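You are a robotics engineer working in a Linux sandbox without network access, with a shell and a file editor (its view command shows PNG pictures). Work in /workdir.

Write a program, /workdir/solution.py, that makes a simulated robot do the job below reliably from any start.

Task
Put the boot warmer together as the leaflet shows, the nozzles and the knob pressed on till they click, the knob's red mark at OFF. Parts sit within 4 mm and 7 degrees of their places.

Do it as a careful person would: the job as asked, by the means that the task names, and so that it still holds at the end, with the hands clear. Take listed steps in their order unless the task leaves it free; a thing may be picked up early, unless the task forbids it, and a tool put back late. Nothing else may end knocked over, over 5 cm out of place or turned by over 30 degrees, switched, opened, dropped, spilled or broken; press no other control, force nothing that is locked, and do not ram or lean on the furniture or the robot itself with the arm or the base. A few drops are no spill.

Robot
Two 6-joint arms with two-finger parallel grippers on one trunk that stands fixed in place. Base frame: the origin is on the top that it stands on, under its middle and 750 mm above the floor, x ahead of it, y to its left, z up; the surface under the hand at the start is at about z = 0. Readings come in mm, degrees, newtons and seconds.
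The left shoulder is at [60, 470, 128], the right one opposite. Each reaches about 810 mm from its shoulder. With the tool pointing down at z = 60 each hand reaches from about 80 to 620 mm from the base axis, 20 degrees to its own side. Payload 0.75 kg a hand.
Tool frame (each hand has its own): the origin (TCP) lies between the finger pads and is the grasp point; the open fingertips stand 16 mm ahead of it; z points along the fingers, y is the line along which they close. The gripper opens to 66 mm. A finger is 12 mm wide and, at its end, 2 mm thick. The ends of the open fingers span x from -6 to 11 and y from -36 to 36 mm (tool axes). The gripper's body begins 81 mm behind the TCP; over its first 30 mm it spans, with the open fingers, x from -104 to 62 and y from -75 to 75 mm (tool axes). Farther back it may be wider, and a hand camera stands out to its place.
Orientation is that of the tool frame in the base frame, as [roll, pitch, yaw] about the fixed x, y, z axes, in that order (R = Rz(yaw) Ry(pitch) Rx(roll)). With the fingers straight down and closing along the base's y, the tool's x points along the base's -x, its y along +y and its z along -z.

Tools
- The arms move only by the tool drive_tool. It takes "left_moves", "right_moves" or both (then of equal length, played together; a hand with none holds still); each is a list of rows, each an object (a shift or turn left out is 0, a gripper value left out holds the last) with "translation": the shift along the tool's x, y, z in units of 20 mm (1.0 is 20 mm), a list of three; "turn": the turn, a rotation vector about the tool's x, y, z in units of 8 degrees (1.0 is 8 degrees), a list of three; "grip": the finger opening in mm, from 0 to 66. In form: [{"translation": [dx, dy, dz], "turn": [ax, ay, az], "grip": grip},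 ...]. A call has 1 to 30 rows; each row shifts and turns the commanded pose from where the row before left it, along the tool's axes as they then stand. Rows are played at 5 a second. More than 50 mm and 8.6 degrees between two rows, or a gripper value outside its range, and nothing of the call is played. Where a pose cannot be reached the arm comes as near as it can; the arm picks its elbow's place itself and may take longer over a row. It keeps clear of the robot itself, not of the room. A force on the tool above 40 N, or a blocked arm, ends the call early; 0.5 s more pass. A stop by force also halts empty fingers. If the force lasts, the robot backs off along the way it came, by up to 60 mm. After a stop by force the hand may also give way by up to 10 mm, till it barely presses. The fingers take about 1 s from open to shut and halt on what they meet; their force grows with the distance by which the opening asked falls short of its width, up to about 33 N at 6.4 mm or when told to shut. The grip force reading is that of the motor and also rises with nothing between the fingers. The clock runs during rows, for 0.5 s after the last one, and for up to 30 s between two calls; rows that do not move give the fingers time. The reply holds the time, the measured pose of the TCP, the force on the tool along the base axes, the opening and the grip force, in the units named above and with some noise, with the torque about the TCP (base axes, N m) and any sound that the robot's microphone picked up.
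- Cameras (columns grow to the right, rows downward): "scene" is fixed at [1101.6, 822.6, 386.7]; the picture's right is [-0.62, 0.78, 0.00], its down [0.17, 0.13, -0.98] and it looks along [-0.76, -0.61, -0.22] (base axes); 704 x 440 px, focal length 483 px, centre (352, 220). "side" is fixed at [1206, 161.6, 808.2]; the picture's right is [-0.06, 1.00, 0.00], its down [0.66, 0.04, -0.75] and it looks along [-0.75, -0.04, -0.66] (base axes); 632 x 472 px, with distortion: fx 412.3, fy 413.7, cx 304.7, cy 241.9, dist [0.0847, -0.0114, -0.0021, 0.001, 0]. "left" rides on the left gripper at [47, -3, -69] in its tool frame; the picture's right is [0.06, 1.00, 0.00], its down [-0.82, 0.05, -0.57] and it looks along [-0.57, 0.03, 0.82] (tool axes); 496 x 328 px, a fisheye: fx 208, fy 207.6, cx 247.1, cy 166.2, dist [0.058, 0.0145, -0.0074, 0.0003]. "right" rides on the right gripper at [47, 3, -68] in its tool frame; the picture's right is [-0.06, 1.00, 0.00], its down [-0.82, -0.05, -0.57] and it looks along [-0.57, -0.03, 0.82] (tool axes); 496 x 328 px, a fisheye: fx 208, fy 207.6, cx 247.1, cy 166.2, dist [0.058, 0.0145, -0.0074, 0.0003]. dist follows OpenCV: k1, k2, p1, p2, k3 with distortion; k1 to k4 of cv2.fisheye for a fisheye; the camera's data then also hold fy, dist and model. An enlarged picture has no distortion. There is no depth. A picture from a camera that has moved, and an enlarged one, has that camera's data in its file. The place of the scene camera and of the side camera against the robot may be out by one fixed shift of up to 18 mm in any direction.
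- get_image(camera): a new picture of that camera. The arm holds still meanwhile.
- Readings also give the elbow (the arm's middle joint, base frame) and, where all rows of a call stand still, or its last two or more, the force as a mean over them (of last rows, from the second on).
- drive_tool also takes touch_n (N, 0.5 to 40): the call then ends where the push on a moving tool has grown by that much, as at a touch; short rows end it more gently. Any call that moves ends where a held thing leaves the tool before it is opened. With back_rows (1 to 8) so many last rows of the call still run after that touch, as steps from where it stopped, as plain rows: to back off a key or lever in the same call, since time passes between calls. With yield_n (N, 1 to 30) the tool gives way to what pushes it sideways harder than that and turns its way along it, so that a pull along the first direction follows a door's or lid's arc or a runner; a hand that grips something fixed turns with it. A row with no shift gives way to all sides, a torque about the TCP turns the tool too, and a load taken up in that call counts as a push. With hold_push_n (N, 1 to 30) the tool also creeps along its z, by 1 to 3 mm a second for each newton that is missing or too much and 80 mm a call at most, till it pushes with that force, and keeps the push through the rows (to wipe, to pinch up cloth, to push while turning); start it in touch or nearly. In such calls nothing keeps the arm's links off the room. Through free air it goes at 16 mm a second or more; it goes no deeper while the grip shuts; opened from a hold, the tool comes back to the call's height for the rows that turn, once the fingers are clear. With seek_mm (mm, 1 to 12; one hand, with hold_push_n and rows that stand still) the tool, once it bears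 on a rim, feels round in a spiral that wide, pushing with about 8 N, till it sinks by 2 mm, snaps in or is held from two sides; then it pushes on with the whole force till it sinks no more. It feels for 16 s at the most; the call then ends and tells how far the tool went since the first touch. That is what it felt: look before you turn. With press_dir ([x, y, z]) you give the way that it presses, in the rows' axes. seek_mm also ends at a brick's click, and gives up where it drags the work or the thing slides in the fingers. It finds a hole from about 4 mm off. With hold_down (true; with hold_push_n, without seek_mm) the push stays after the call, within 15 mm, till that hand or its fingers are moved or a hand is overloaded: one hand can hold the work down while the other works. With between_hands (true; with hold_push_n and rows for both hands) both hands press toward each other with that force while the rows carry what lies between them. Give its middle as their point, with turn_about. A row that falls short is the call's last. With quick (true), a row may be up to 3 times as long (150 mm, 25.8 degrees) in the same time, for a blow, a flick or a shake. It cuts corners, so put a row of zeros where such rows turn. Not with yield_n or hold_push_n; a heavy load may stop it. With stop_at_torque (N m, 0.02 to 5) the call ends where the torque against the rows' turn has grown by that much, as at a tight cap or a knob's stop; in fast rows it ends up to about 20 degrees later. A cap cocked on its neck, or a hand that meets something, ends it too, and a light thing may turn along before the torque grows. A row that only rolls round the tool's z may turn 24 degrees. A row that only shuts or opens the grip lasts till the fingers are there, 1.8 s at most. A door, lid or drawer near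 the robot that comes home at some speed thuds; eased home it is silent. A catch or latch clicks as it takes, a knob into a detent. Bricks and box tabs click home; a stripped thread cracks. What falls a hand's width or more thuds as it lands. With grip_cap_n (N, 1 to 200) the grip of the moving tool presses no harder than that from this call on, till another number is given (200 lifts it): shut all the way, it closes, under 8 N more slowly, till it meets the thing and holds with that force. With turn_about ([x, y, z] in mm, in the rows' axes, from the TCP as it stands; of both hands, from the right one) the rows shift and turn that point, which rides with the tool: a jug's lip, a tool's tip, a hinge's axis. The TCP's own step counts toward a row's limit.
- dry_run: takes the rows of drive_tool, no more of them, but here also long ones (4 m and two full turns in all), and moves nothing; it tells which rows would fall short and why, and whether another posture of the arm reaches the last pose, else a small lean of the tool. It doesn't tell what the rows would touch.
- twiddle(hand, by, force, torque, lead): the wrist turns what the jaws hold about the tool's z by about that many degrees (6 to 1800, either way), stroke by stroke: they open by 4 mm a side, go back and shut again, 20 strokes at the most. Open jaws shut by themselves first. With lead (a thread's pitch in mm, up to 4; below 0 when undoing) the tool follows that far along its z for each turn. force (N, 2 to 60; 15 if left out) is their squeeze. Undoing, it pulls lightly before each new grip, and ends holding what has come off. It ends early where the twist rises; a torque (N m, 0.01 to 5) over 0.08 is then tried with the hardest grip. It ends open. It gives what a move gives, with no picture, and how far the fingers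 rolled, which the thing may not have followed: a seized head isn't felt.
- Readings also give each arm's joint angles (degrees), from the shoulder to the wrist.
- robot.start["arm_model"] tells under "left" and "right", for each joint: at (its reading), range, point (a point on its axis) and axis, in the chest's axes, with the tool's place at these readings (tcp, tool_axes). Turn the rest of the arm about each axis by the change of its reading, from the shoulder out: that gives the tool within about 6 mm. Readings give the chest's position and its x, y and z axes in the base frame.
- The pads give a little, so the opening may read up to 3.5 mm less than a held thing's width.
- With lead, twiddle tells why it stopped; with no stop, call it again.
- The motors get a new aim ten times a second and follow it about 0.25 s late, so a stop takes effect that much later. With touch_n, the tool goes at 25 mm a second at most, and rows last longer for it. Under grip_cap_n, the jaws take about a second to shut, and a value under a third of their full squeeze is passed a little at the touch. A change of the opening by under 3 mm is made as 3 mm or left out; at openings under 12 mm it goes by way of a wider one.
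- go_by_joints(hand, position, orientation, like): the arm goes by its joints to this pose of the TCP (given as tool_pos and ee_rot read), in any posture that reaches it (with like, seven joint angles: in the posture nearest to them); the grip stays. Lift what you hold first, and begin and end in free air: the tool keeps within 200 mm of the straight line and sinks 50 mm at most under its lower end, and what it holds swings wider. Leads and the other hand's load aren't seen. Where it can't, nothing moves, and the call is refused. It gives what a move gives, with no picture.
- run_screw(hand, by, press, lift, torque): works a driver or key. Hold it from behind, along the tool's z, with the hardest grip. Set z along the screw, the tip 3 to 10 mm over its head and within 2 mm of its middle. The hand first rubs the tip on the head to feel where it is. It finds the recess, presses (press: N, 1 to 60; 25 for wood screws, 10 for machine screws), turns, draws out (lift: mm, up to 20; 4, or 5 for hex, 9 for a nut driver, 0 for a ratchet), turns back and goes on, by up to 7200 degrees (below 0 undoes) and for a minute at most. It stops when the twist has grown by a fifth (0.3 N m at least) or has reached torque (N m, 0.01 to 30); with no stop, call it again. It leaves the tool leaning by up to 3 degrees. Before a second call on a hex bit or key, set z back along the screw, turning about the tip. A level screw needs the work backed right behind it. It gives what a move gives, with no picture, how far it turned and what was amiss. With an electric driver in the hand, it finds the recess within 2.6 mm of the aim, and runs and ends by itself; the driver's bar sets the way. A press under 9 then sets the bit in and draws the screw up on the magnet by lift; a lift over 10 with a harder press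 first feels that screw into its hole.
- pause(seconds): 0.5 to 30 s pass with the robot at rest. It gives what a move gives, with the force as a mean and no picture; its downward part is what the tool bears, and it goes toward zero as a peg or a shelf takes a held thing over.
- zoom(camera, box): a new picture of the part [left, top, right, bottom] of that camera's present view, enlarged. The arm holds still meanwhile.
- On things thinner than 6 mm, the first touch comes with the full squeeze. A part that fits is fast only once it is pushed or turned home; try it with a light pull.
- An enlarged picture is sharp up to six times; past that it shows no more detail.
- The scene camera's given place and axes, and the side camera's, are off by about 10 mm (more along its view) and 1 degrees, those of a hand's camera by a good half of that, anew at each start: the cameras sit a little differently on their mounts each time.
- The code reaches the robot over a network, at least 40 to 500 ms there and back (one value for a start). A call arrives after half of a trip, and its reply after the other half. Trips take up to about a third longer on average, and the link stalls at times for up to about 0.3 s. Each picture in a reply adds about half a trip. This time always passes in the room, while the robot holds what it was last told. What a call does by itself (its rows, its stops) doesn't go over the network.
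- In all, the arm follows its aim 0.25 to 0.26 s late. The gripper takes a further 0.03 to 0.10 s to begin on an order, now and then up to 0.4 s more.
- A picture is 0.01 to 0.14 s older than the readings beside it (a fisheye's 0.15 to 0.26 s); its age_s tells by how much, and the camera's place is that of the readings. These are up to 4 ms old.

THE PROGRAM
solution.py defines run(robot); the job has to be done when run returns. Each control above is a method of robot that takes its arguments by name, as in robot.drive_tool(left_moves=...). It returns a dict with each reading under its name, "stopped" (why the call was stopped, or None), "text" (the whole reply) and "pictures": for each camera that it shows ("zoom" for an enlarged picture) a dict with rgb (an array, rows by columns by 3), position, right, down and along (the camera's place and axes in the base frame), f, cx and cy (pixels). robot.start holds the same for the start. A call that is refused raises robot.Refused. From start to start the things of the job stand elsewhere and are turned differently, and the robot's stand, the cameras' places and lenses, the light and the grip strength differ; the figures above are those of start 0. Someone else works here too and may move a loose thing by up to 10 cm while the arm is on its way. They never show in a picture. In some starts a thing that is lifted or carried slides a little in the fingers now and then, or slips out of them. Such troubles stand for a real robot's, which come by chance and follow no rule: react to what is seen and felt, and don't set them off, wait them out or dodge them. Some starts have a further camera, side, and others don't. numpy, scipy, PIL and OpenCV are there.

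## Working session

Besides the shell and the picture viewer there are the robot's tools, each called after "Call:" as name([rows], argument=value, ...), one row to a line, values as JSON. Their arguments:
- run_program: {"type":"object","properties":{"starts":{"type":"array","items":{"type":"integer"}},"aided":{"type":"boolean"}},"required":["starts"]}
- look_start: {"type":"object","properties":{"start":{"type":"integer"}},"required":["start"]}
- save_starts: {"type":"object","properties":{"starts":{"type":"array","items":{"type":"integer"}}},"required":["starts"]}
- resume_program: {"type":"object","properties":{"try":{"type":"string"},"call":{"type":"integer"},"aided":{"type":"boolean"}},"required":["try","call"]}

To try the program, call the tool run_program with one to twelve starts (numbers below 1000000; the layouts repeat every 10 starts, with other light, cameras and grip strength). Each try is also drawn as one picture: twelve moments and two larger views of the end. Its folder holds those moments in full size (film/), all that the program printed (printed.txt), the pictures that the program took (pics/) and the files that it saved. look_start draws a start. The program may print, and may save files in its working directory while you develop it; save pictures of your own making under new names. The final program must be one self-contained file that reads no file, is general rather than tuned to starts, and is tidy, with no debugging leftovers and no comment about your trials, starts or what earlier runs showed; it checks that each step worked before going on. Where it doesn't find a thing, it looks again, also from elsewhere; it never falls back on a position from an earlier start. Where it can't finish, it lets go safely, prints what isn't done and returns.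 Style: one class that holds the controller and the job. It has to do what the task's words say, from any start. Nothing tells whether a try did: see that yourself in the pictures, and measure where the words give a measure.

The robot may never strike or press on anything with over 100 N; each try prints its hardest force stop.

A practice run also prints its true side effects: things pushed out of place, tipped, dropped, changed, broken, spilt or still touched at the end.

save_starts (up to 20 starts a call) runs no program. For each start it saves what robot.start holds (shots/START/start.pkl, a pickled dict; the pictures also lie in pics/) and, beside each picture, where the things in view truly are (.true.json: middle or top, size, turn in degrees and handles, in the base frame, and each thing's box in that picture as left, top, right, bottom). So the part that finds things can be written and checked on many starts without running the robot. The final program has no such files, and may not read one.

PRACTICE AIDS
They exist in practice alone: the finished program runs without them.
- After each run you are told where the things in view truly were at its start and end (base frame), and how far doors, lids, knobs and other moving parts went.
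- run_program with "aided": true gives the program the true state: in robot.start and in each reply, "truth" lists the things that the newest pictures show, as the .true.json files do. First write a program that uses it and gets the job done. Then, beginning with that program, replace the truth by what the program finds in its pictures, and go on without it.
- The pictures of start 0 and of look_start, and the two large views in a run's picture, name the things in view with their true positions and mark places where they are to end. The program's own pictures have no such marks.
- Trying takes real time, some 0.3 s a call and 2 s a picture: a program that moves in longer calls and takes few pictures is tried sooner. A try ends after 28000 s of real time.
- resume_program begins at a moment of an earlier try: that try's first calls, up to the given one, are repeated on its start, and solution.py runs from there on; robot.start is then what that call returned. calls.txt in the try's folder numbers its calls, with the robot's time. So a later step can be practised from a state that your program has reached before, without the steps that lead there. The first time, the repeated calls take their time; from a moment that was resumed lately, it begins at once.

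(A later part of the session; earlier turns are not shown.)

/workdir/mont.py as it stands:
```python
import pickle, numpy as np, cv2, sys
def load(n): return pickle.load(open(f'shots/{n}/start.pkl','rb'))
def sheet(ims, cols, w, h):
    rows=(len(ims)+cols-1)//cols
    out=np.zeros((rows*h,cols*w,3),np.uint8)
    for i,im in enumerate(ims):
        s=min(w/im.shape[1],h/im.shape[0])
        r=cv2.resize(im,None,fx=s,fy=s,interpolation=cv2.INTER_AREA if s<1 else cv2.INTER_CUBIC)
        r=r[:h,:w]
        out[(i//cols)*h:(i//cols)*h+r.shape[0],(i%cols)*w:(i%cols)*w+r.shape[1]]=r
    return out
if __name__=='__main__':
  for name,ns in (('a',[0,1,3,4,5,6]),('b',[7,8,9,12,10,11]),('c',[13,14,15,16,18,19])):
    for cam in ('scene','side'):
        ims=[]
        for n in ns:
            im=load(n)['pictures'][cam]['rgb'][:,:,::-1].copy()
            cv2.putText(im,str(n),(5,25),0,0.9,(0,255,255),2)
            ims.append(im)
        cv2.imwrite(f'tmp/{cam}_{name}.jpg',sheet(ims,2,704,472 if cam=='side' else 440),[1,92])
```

View /workdir/tmp/scene_a.jpg

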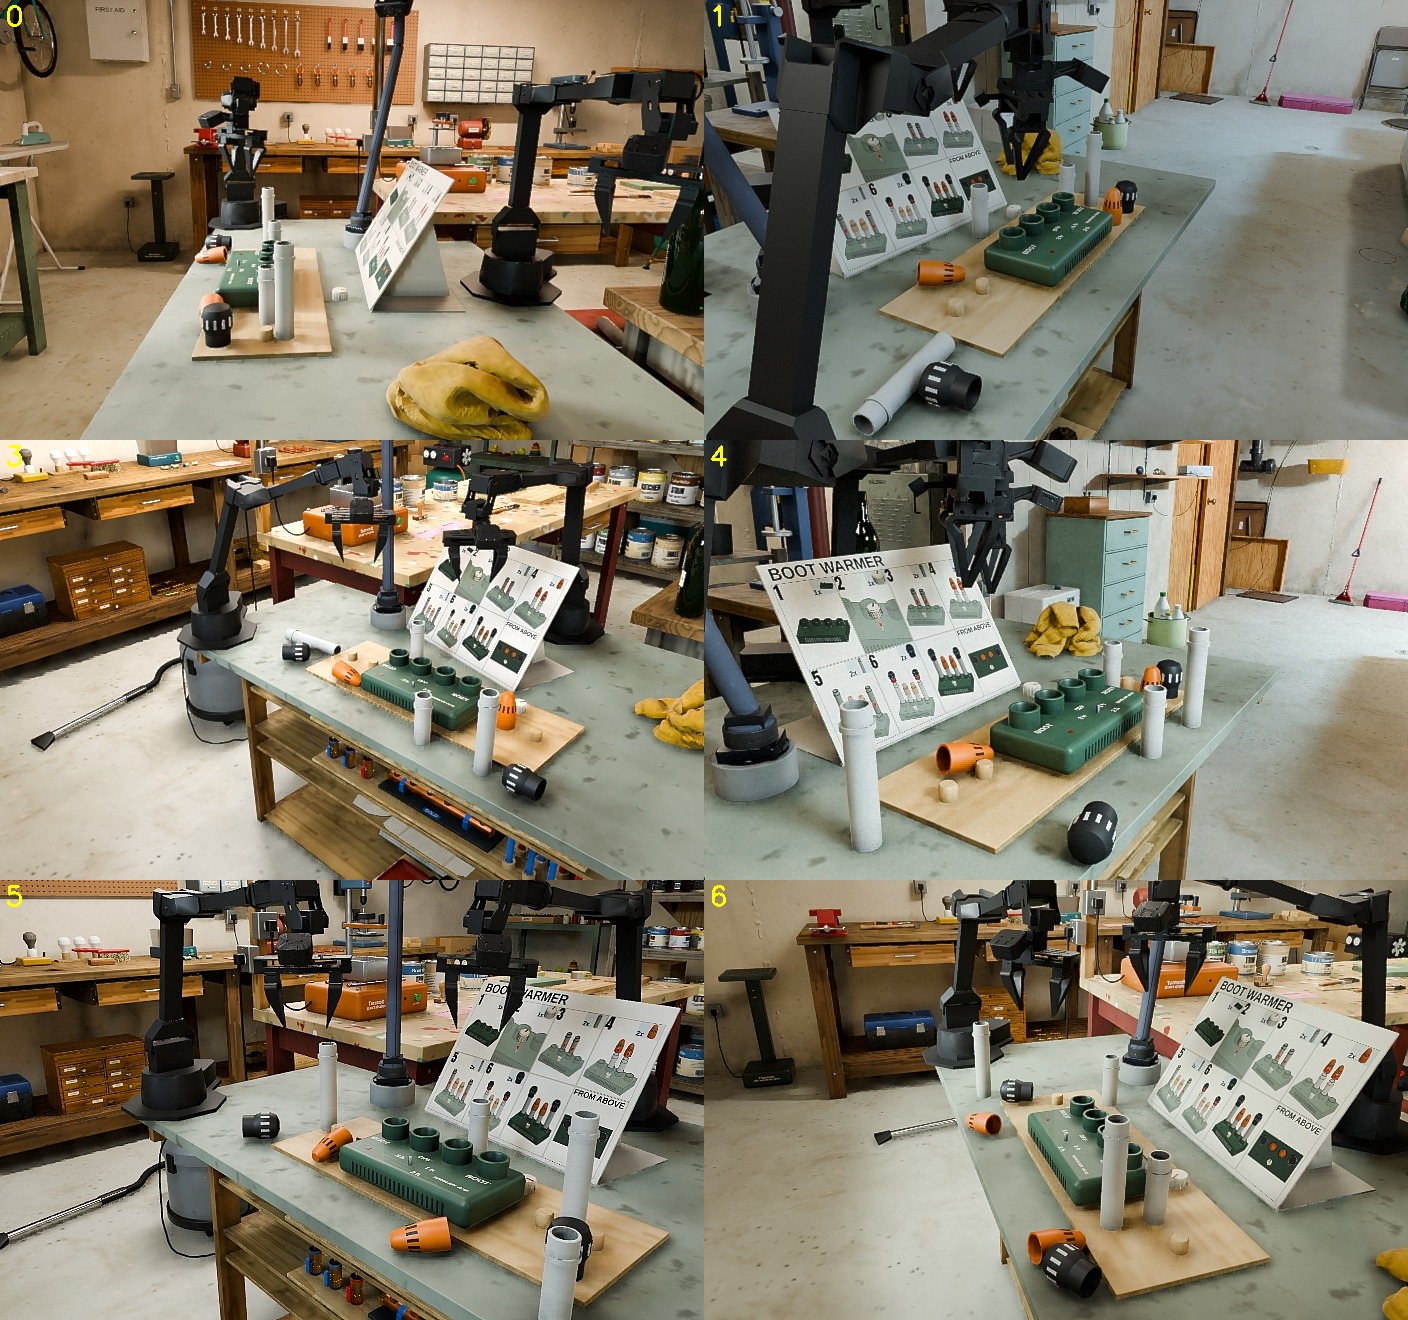

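View /workdir/tmp/side_a.jpg

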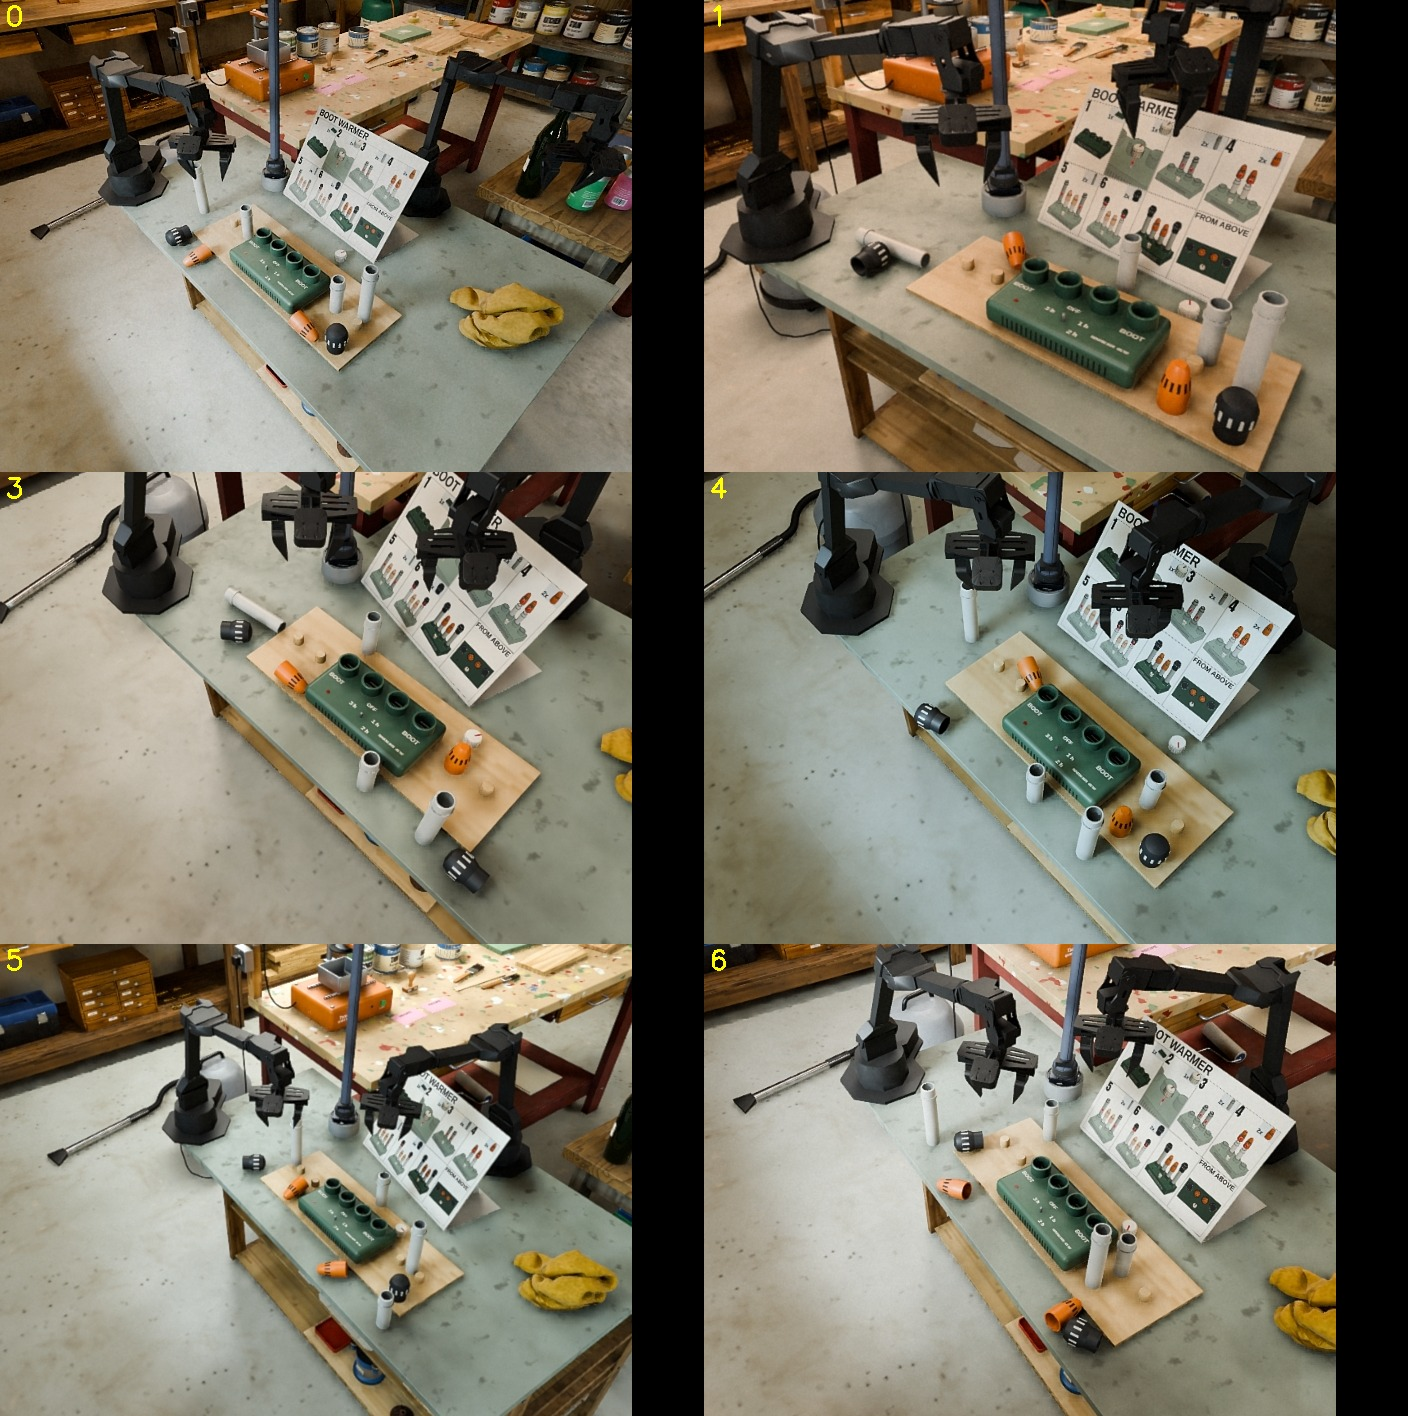

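View /workdir/tmp/side_b.jpg

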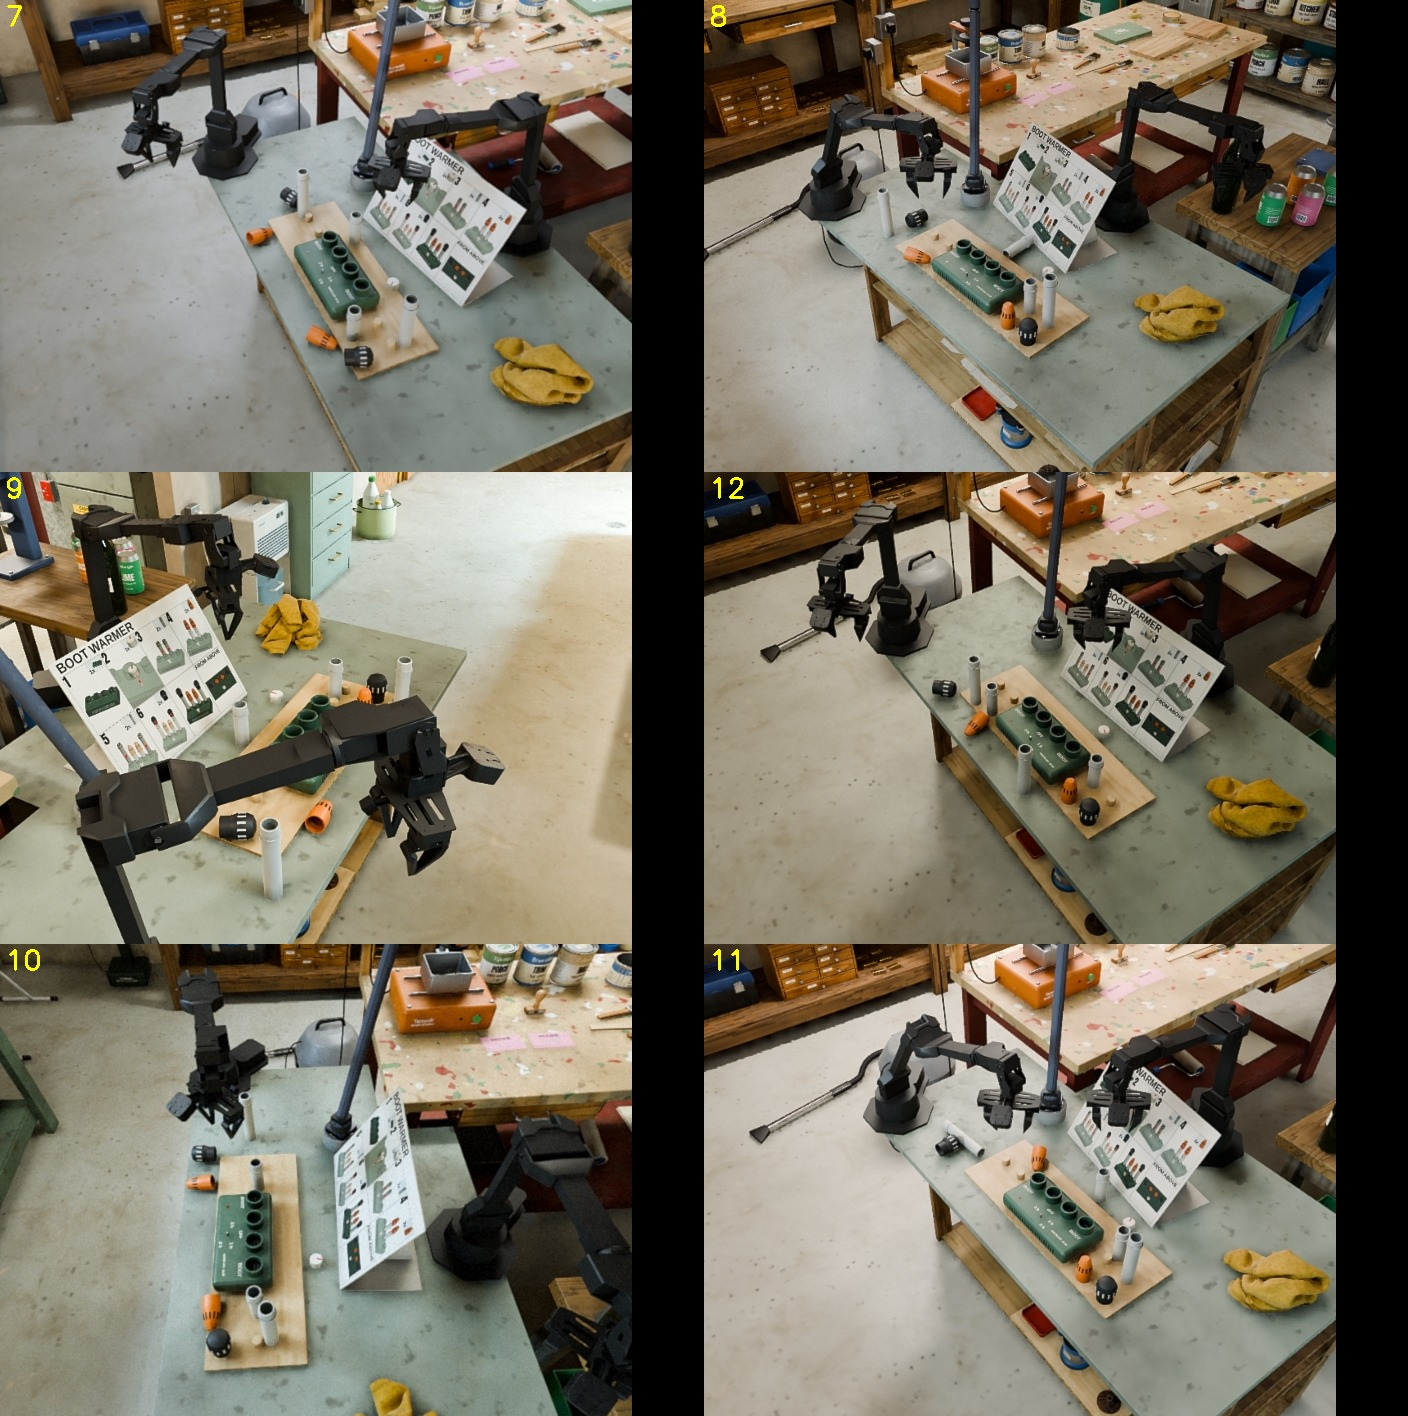

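```bash
cd /workdir; cat > solution.py <<'E'
import numpy as np, cv2
def run(robot):
    print([m for m in dir(robot) if not m.startswith('_')])
    boxes=[(50,90,200,210),(160,90,310,210),(70,200,220,330),(170,180,320,300),(270,230,460,350),(410,170,530,330),(200,280,300,360),(360,360,460,430),(110,240,210,330)]
    for b in boxes:
        r=robot.zoom(camera='scene',box=list(b))
        print(r['text'][:300], {k:(v if k!='rgb' else v.shape) for k,v in r['pictures']['zoom'].items()})
    r=robot.get_image(camera='right')
    print(r['text'], r.keys())
    r=robot.zoom(camera='right',box=[150,20,350,160])
    print({k:(v if k!='rgb' else v.shape) for k,v in r['pictures']['zoom'].items()})
    r=robot.drive_tool(right_moves=[{"translation":[0,0,-1]}])
    print(r['text'], r.keys(), r['pictures'].keys())
    r=robot.dry_run(right_moves=[{"translation":[-20,0,0]}])
    print(r)
E
```

```text
(no output)
```

Call:
run_program(starts=[4], aided=true)

```text
start 4: the program ran to its end; ended at 5 s after 13 calls; force stops 0; side effects: none; picture: runs/002_start4/film.png
truly, at the start (base frame, mm): long air tube middle [150.0, -169.0, 83.0], turned 164.0 degrees; short air tube middle [542.0, -11.0, 53.0], turned -128.0 degrees; short air tube middle [546.0, 204.0, 62.0], turned 45.0 degrees; long air tube middle [650.0, 84.0, 83.0], turned -105.0 degrees; boot nozzle middle [390.0, -230.0, 25.0], turned 151.0 degrees; mitten nozzle middle [272.0, -27.0, 28.0], turned 26.0 degrees; mitten nozzle middle [601.0, 149.0, 46.0], turned 45.0 degrees; boot nozzle middle [655.0, 202.0, 43.0], turned 45.0 degrees; timer knob middle [414.0, 271.0, 10.0], turned -94.0 degrees; boot warmer leaflet middle [184.0, 241.0, 133.0], turned 45.0 degrees; boot warmer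 base middle [442.0, 53.0, 46.0], turned 45.0 degrees; warmer parts board middle [421.0, 74.0, 15.0], turned 45.0 degrees
truly, at the end (base frame, mm): long air tube middle [150.0, -169.0, 83.0], turned 164.0 degrees; short air tube middle [542.0, -11.0, 53.0], turned -128.0 degrees; short air tube middle [546.0, 204.0, 62.0], turned 45.0 degrees; long air tube middle [650.0, 84.0, 83.0], turned -105.0 degrees; boot nozzle middle [390.0, -230.0, 25.0], turned 151.0 degrees; mitten nozzle middle [272.0, -27.0, 28.0], turned 26.0 degrees; mitten nozzle middle [601.0, 149.0, 46.0], turned 45.0 degrees; boot nozzle middle [655.0, 202.0, 43.0], turned 45.0 degrees; timer knob middle [414.0, 271.0, 10.0], turned -94.0 degrees; boot warmer leaflet middle [184.0, 241.0, 133.0], turned 45.0 degrees; boot warmer base middle [442.0, 53.0, 46.0], turned 45.0 degrees; warmer parts board middle [421.0, 74.0, 15.0], turned 45.0 degrees
t_tool_pos', 'left_ee_rot', 'left_wrist_force', 'left_ft_torque', 'left_opening', 'left_grasp_force', 'left_joint angles', 'left_elbow', 'right_tool_pos', 'right_ee_rot', 'right_wrist_force', 'right_ft_torque', 'right_opening', 'right_grasp_force', 'right_joint angles', 'right_elbow', "right joints allow a turn about the tool's z of", 'chest position', 'chest axes', 'truth', 'pictures']) dict_keys([])
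{'stopped': None, 'text': 'right hand would fall short: row 1 (row 1: joint 5 at its end (1 is at the shoulder); short by 321.0 mm and 0.0 degrees; no clear posture reaches the last pose from here)', 'right hand would fall short': 'row 1 (row 1: joint 5 at its end (1 is at the shoulder); short by 321.0 mm and 0.0 degrees; no clear posture reaches the last pose from here)', 'truth': [{'name': 'long air tube', 'centre': [150.0, -169.0, 83.0], 'size': [37.0, 37.0, 165.0], 'yaw': 164.0, 'tilt': 0, 'foot_top_z': [0.0, 165.0]}, {'name': 'short air tube', 'centre': [542.0, -11.0, 53.0], 'size': [37.0, 37.0, 105.0], 'yaw': -128.0, 'tilt': 0, 'foot_top_z': [0.0, 105.0]}, {'name': 'short air tube', 'centre': [546.0, 204.0, 62.0], 'size': [37.0, 37.0, 105.0], 'yaw': 45.0, 'tilt': 0, 'foot_top_z': [9.0, 114.0]}, {'name': 'long air tube', 'centre': [650.0, 84.0, 83.0], 'size': [37.0, 37.0, 165.0], 'yaw': -105.0, 'tilt': 0, 'foot_top_z': [0.0, 165.0]}, {'name': 'boot nozzle', 'centre': [390.0, -230.0, 25.0], 'size': [50.0, 50.0, 67.0], 'yaw': 151.0, 'tilt': 90, 'foot_top_z': [-6.0, 56.0]}, {'name': 'mitten nozzle', 'centre': [272.0, -27.0, 28.0], 'size': [41.0, 41.0, 74.0], 'yaw': 26.0, 'tilt': 101, 'foot_top_z': [1.0, 54.0]}, {'name': 'mitten nozzle', 'centre': [601.0, 149.0, 46.0], 'size': [41.0, 41.0, 74.0], 'yaw': 45.0, 'tilt': 0, 'foot_top_z': [9.0, 83.0]}, {'name': 'boot nozzle', 'centre': [655.0, 202.0, 43.0], 'size': [50.0, 50.0, 67.0], 'yaw': 45.0, 'tilt': 0, 'foot_top_z': [9.0, 76.0]}, {'name': 'timer knob', 'centre': [414.0, 271.0, 10.0], 'size': [32.0, 32.0, 20.0], 'yaw': -94.0, 'tilt': 0, 'foot_top_z': [0.0, 20.0]}, {'name': 'boot warmer leaflet', 'centre': [184.0, 241.0, 133.0], 'size': [420.0, 193.0, 265.0], 'yaw': 45.0, 'tilt': 0, 'foot_top_z': [0.0, 265.0]}, {'name':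 'boot warmer base', 'centre': [442.0, 53.0, 46.0], 'size': [260.0, 140.0, 73.0], 'yaw': 45.0, 'tilt': 0, 'foot_top_z': [9.0, 82.0]}, {'name': 'warmer parts board', 'centre': [421.0, 74.0, 15.0], 'size': [600.0, 220.0, 29.0], 'yaw': 45.0, 'tilt': 0, 'foot_top_z': [0.0, 29.0]}], 'pictures': {}}
```

```bash
cd /workdir; ls -R runs/002_start4; cat runs/002_start4/printed.txt | cut -c1-1500 | head -120; cat runs/002_start4/calls.txt
```

```text
runs/002_start4:
calls.txt
film
film.png
pics
printed.txt
solution.py

runs/002_start4/film:
00_0s.png
01_0s.png
02_0s.png
03_0s.png
04_0s.png
05_0s.png
06_5s.png
07_5s.png
08_5s.png
09_5s.png
10_5s.png
11_5s.png

runs/002_start4/pics:
000_left.json
000_left.png
000_right.json
000_right.png
000_scene.json
000_scene.png
000_side.json
000_side.png
001_zoom.json
001_zoom.png
002_zoom.json
002_zoom.png
003_zoom.json
003_zoom.png
004_zoom.json
004_zoom.png
005_zoom.json
005_zoom.png
006_zoom.json
006_zoom.png
007_zoom.json
007_zoom.png
008_zoom.json
008_zoom.png
009_zoom.json
009_zoom.png
010_right.json
010_right.png
011_zoom.json
011_zoom.png
['Refused', 'start']
3.67 times; it has an f, cx and cy of its own {'position': array([ 244.3, -765.8,  388.7]), 'right': array([ 0.9752, -0.2212,  0.    ]), 'down': array([-0.0653, -0.2878, -0.9555]), 'along': array([ 0.2113,  0.9318, -0.2951]), 'f': 2192.0, 'cx': 1184.3, 'cy': 476.7, 'age_s': 0.099, 'rgb': (440, 704, 3)}
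3.67 times; it has an f, cx and cy of its own {'position': array([ 244.3, -765.8,  388.7]), 'right': array([ 0.9752, -0.2212,  0.    ]), 'down': array([-0.0653, -0.2878, -0.9555]), 'along': array([ 0.2113,  0.9318, -0.2951]), 'f': 2192.0, 'cx': 781.0, 'cy': 476.7, 'age_s': 0.117, 'rgb': (440, 704, 3)}
3.38 times; it has an f, cx and cy of its own {'position': array([ 244.3, -765.8,  388.7]), 'right': array([ 0.9752, -0.2212,  0.    ]), 'down': array([-0.0653, -0.2878, -0.9555]), 'along': array([ 0.2113,  0.9318, -0.2951]), 'f': 2023.4, 'cx': 1052.6, 'cy': 67.7, 'age_s': 0.114, 'rgb': (440, 704, 3)}
3.67 times; it has an f, cx and cy of its own {'position': array([ 244.3, -765.8,  388.7]), 'right': array([ 0.9752, -0.2212,  0.    ]), 'down': array([-0.0653, -0.2878, -0.9555]), 'along': array([ 0.2113,  0.9318, -0.2951]), 'f': 2192.0, 'cx': 744.3, 'cy': 146.7, 'age_s': 0.102, 'rgb': (440, 704, 3)}
3.67 times; it has an f, cx and cy of its own {'position': array([ 244.3, -765.8,  388.7]), 'right': array([ 0.9752, -0.2212,  0.    ]), 'down': array([-0.0653, -0.2878, -0.9555]), 'along': array([ 0.2113,  0.9318, -0.2951]), 'f': 2192.0, 'cx': 304.3, 'cy': -36.7, 'age_s': 0.1, 'rgb': (440, 704, 3)}
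2.75 times; it has an f, cx and cy of its own {'position': array([ 244.3, -765.8,  388.7]), 'right': array([ 0.9752, -0.2212,  0.    ]), 'down': array([-0.0653, -0.2878, -0.9555]), 'along': array([ 0.2113,  0.9318, -0.2951]), 'f': 1644.0, 'cx': 27.5, 'cy': 137.5, 'age_s': 0.107, 'rgb': (440, 704, 3)}
5.50 times; it has an f, cx and cy of its own {'position': array([ 244.3, -765.8,  388.7]), 'right': array([ 0.9752, -0.2212,  0.    ]), 'down': array([-0.0653, -0.2878, -0.9555]), 'along': array([ 0.2113,  0.9318, -0.2951]), 'f': 3288.0, 'cx': 913.0, 'cy': -330.0, 'age_s': 0.105, 'rgb': (440, 704, 3)}
6.29 times; it has an f, cx and cy of its own {'position': array([ 244.3, -765.8,  388.7]), 'right': array([ 0.9752, -0.2212,  0.    ]), 'down': array([-0.0653, -0.2878, -0.9555]), 'along': array([ 0.2113,  0.9318, -0.2951]), 'f': 3757.7, 'cx': -12.6, 'cy': -880.0, 'age_s': 0.103, 'rgb': (440, 704, 3)}
4.89 times; it has an f, cx and cy of its own {'position': array([ 244.3, -765.8,  388.7]), 'right': array([ 0.9752, -0.2212,  0.    ]), 'down': array([-0.0653, -0.2878, -0.9555]), 'along': array([ 0.2113,  0.9318, -0.2951]), 'f': 2922.7, 'cx': 1290.7, 'cy': -97.8, 'age_s': 0.1, 'rgb': (440, 704, 3)}
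taken dict_keys(['stopped', 'text', 'taken', 'truth', 'pictures'])
{'position': array([ 224.5, -101.4,  359.9]), 'right': array([ 0.0587,  0.9982, -0.0099]), 'down': array([ 0.8199, -0.0425,  0.5709]), 'along': array([ 0.5695, -0.0417, -0.8209]), 'f': 412.5, 'cx': 239.5, 'cy': 436.5, 'age_s': 0.218, 'rgb': (496, 496, 3)}
t: 4.5
left_tool_pos: [322.5, 147.9, 242.3]
left_ee_rot: [179.4, -0.3, 179.9]
left_wrist_force: [-1.0, 0.5, -1.3]
left_ft_torque: [-0.05, 0.0, 0.01]
left_opening: 66.0
left_grasp_force: 0.0
left_joint angles: [50.9, 11.8, 0.0, 72.0, -0.2, 96.9, 50.7]
left_elbow: [135.1, 377.1, 409.9]
right_tool_pos: [270.0, -106.0, 313.9]
right_ee_rot: [-179.8, 0.0, -179.9]
right_wrist_force: [-1.8, -4.6, -4.8]
right_ft_torque: [0.05, -0.02, 0.03]
right_opening: 66.0
right_grasp_force: 0.1
right_joint angles: [60.0, 16.9, 0.0, 50.4, 0.0, 112.9, 59.8]
right_elbow: [132.1, -344.9, 397.9]
right joints allow a turn about the tool's z of: [110.0, -230.0]
chest position: [0.1, -0.1, 128.1]
chest axes: [[1.0, 0.0, 0.0], [0.0, 1.0, 0.0], [0.0, 0.0, 1.0]] dict_keys(['stopped', 'text', 't', 'left_tool_pos', 'left_ee_rot', 'left_wrist_force', 'left_ft_torque', 'left_opening', 'left_grasp_force', 'left_joint angles', 'left_elbow', 'right_tool_pos', 'right_ee_rot', 'right_wrist_force', 'right_ft_torque', 'right_opening', 'right_grasp_force', 'right_joint angles', 'right_elbow', "right joints allow a turn about the tool's z of", 'chest position', 'chest axes', 'truth', 'pictures']) dict_keys([])
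{'stopped': None, 'text': 'right hand would fall short: row 1 (row 1: joint 5 at its end (1 is at the shoulder); short by 321.0 mm and 0.0 degrees; no clear posture reaches the last pose from here)', 'right hand would fall short': 'row 1 (row 1: joint 5 at its end (1 is at the shoulder); short by 321.0 mm and 0.0 degrees; no clear posture reaches the last pose from here)', 'truth': [{'name': 'long air tube', 'centre': [150.0, -169.0, 83.0], 'size': [37.0, 37.0, 165.0], 'yaw': 164.0, 'tilt': 0, 'foot_top_z': [0.0, 165.0]}, {'name': 'short air tube', 'centre': [542.0, -11.0, 53.0], 'size': [37.0, 37.0, 105.0], 'yaw': -128.0, 'tilt': 0, 'foot_top_z': [0.0, 105.0]}, {'name': 'short air tube', 'centre': [546.0, 204.0, 62.0], 'size': [37.0, 37.0, 105.0], 'yaw': 45.0, 'tilt': 0, 'foot_top_z': [9.0, 114.0]}, {'name': 'long air tube', 'centre': [650.0, 84.0, 83.0], 'size': [37.0, 37.0, 165.0], 'yaw': -105.0, 'tilt': 0, 'foot_top_z': [0.0, 165.0]}, {'name': 'boot nozzle', 'centre': [390.0, -230.0, 25.0], 'size': [50.0, 50.0, 67.0], 'yaw': 151.0, 'tilt': 90, 'foot_top_z': [-6.0, 56.0]}, {'name': 'mitten nozzle', 'centre': [272.0, -27.0, 28.0], 'size': [41.0, 41.0, 74.0], 'yaw': 26.0, 'tilt': 101, 'foot_top_z': [1.0, 54.0]}, {'name': 'mitten nozzle', 'centre': [601.0, 149.0, 46.0], 'size': [41.0, 41.0, 74.0], 'yaw': 45.0, 'tilt': 0, 'foot_top_z': [9.0, 83.0]}, {'name': 'boot nozzle', 'centre': [655.0, 202.0, 43.0], 'size': [50.0, 50.0, 67.0], 'yaw': 45.0, 'tilt': 0, 'foot_top_z': [9.0, 7
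1 0.1 s zoom
2 0.5 s zoom
3 0.8 s zoom
4 1.1 s zoom
5 1.5 s zoom
6 1.8 s zoom
7 2.1 s zoom
8 2.5 s zoom
9 2.8 s zoom
10 3.1 s get_image
11 3.5 s zoom
12 4.5 s drive_tool
13 4.7 s dry_run
```

```bash
cd /workdir; cat > sheet.py <<'E'
import sys, cv2
from mont import sheet
out=sys.argv[1]; cols=int(sys.argv[2]); w=int(sys.argv[3]); h=int(sys.argv[4])
ims=[]
for f in sys.argv[5:]:
    im=cv2.imread(f); cv2.putText(im,f.split('/')[-1][:-4],(3,14),0,0.5,(0,255,255),1); ims.append(im)
cv2.imwrite(out,sheet(ims,cols,w,h),[1,92] if out.endswith('jpg') else [])
E
P=runs/002_start4/pics; python3 sheet.py tmp/a.jpg 2 704 440 $P/00[1-4]_zoom.png;  python3 sheet.py tmp/b.jpg 2 704 440 $P/00[5-9]_zoom.png $P/011_zoom.png
```

```text
(no output)
```

View /workdir/tmp/a.jpg

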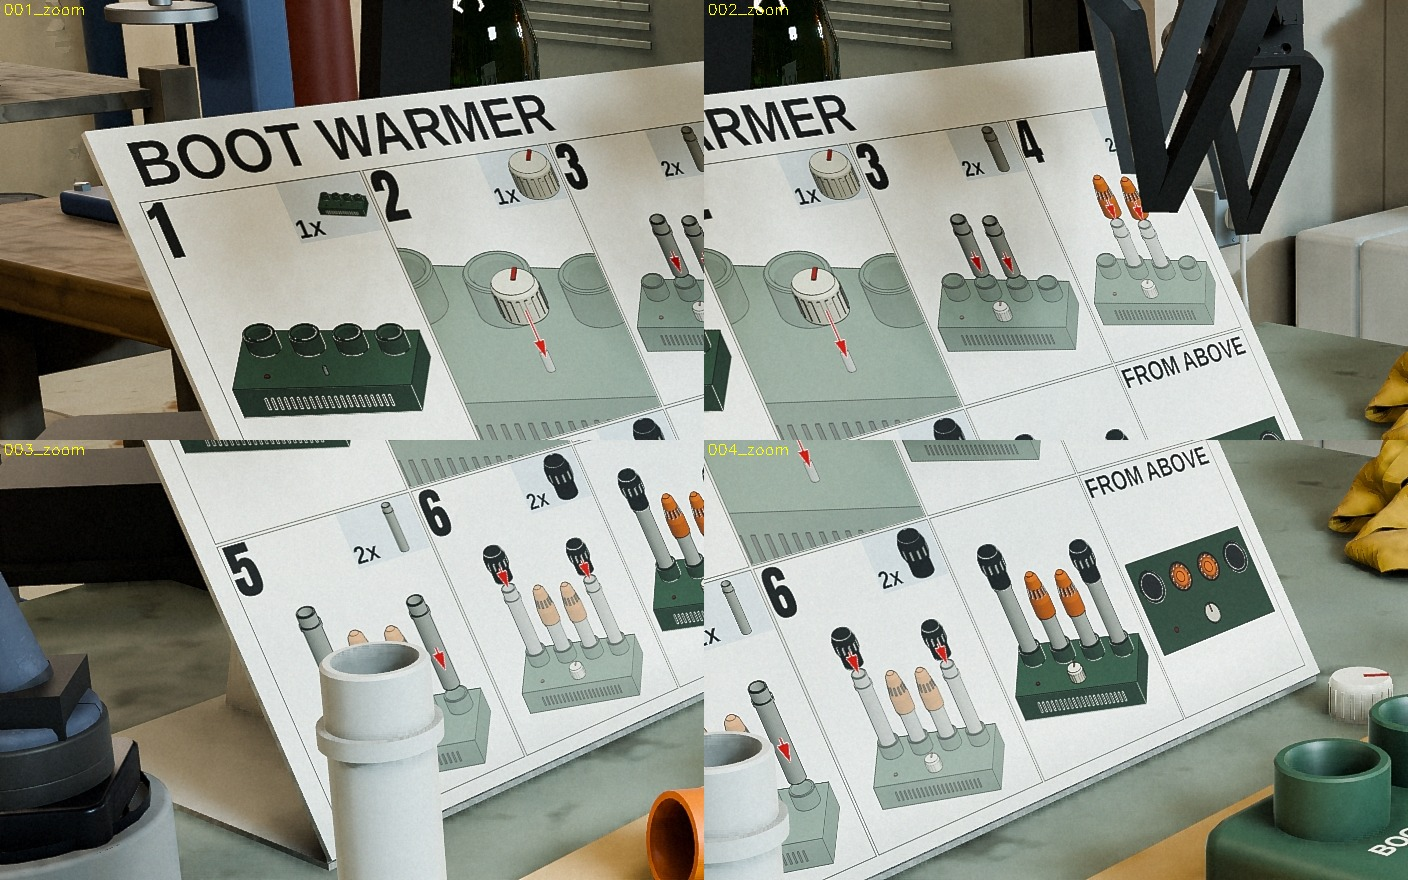

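View /workdir/tmp/b.jpg

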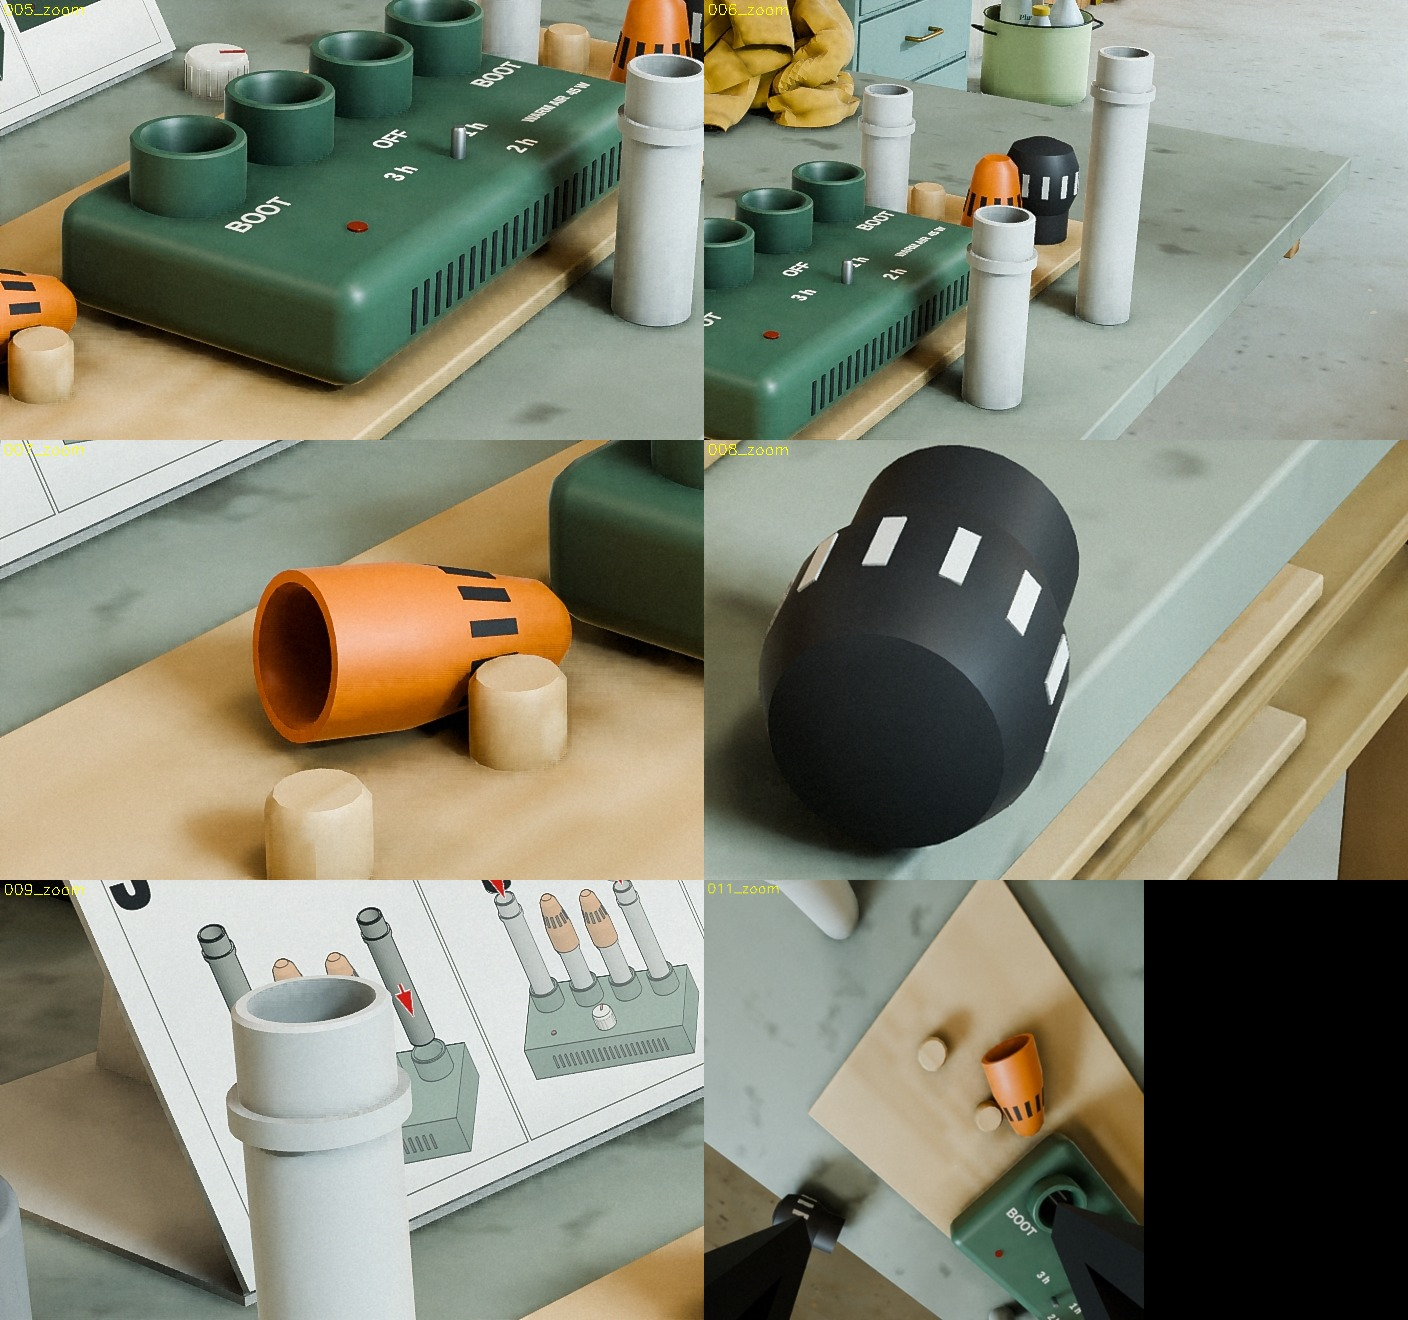

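Call:
look_start(start=6)

```text
t: 0.0
left_tool_pos: [266.8, 115.1, 288.7]
left_ee_rot: [179.3, -0.1, -179.9]
left_wrist_force: [0.7, 0.0, -0.1]
left_ft_torque: [0.02, 0.01, 0.01]
left_opening: 66.1
left_grasp_force: 0.1
left_joint angles: [59.9, 12.7, 0.0, 61.6, -0.2, 106.3, 59.8]
left_elbow: [121.9, 363.0, 408.0]
right_tool_pos: [341.5, -93.7, 241.4]
right_ee_rot: [-179.5, -0.3, -180.0]
right_wrist_force: [-0.6, 0.4, -0.4]
right_ft_torque: [-0.04, -0.04, 0.01]
right_opening: 66.1
right_grasp_force: 0.1
right_joint angles: [53.2, 24.6, 0.0, 53.0, 0.0, 103.1, 53.1]
right_elbow: [167.1, -326.9, 376.0]
chest position: [0.0, -0.2, 127.9]
chest axes: [[1.0, 0.0004, 0.0], [-0.0004, 1.0, 0.0], [0.0, 0.0, 1.0]]
pictures: runs/003_start6/pics/000_scene.png, runs/003_start6/pics/000_right.png, runs/003_start6/pics/000_left.png, runs/003_start6/pics/000_side.png
```

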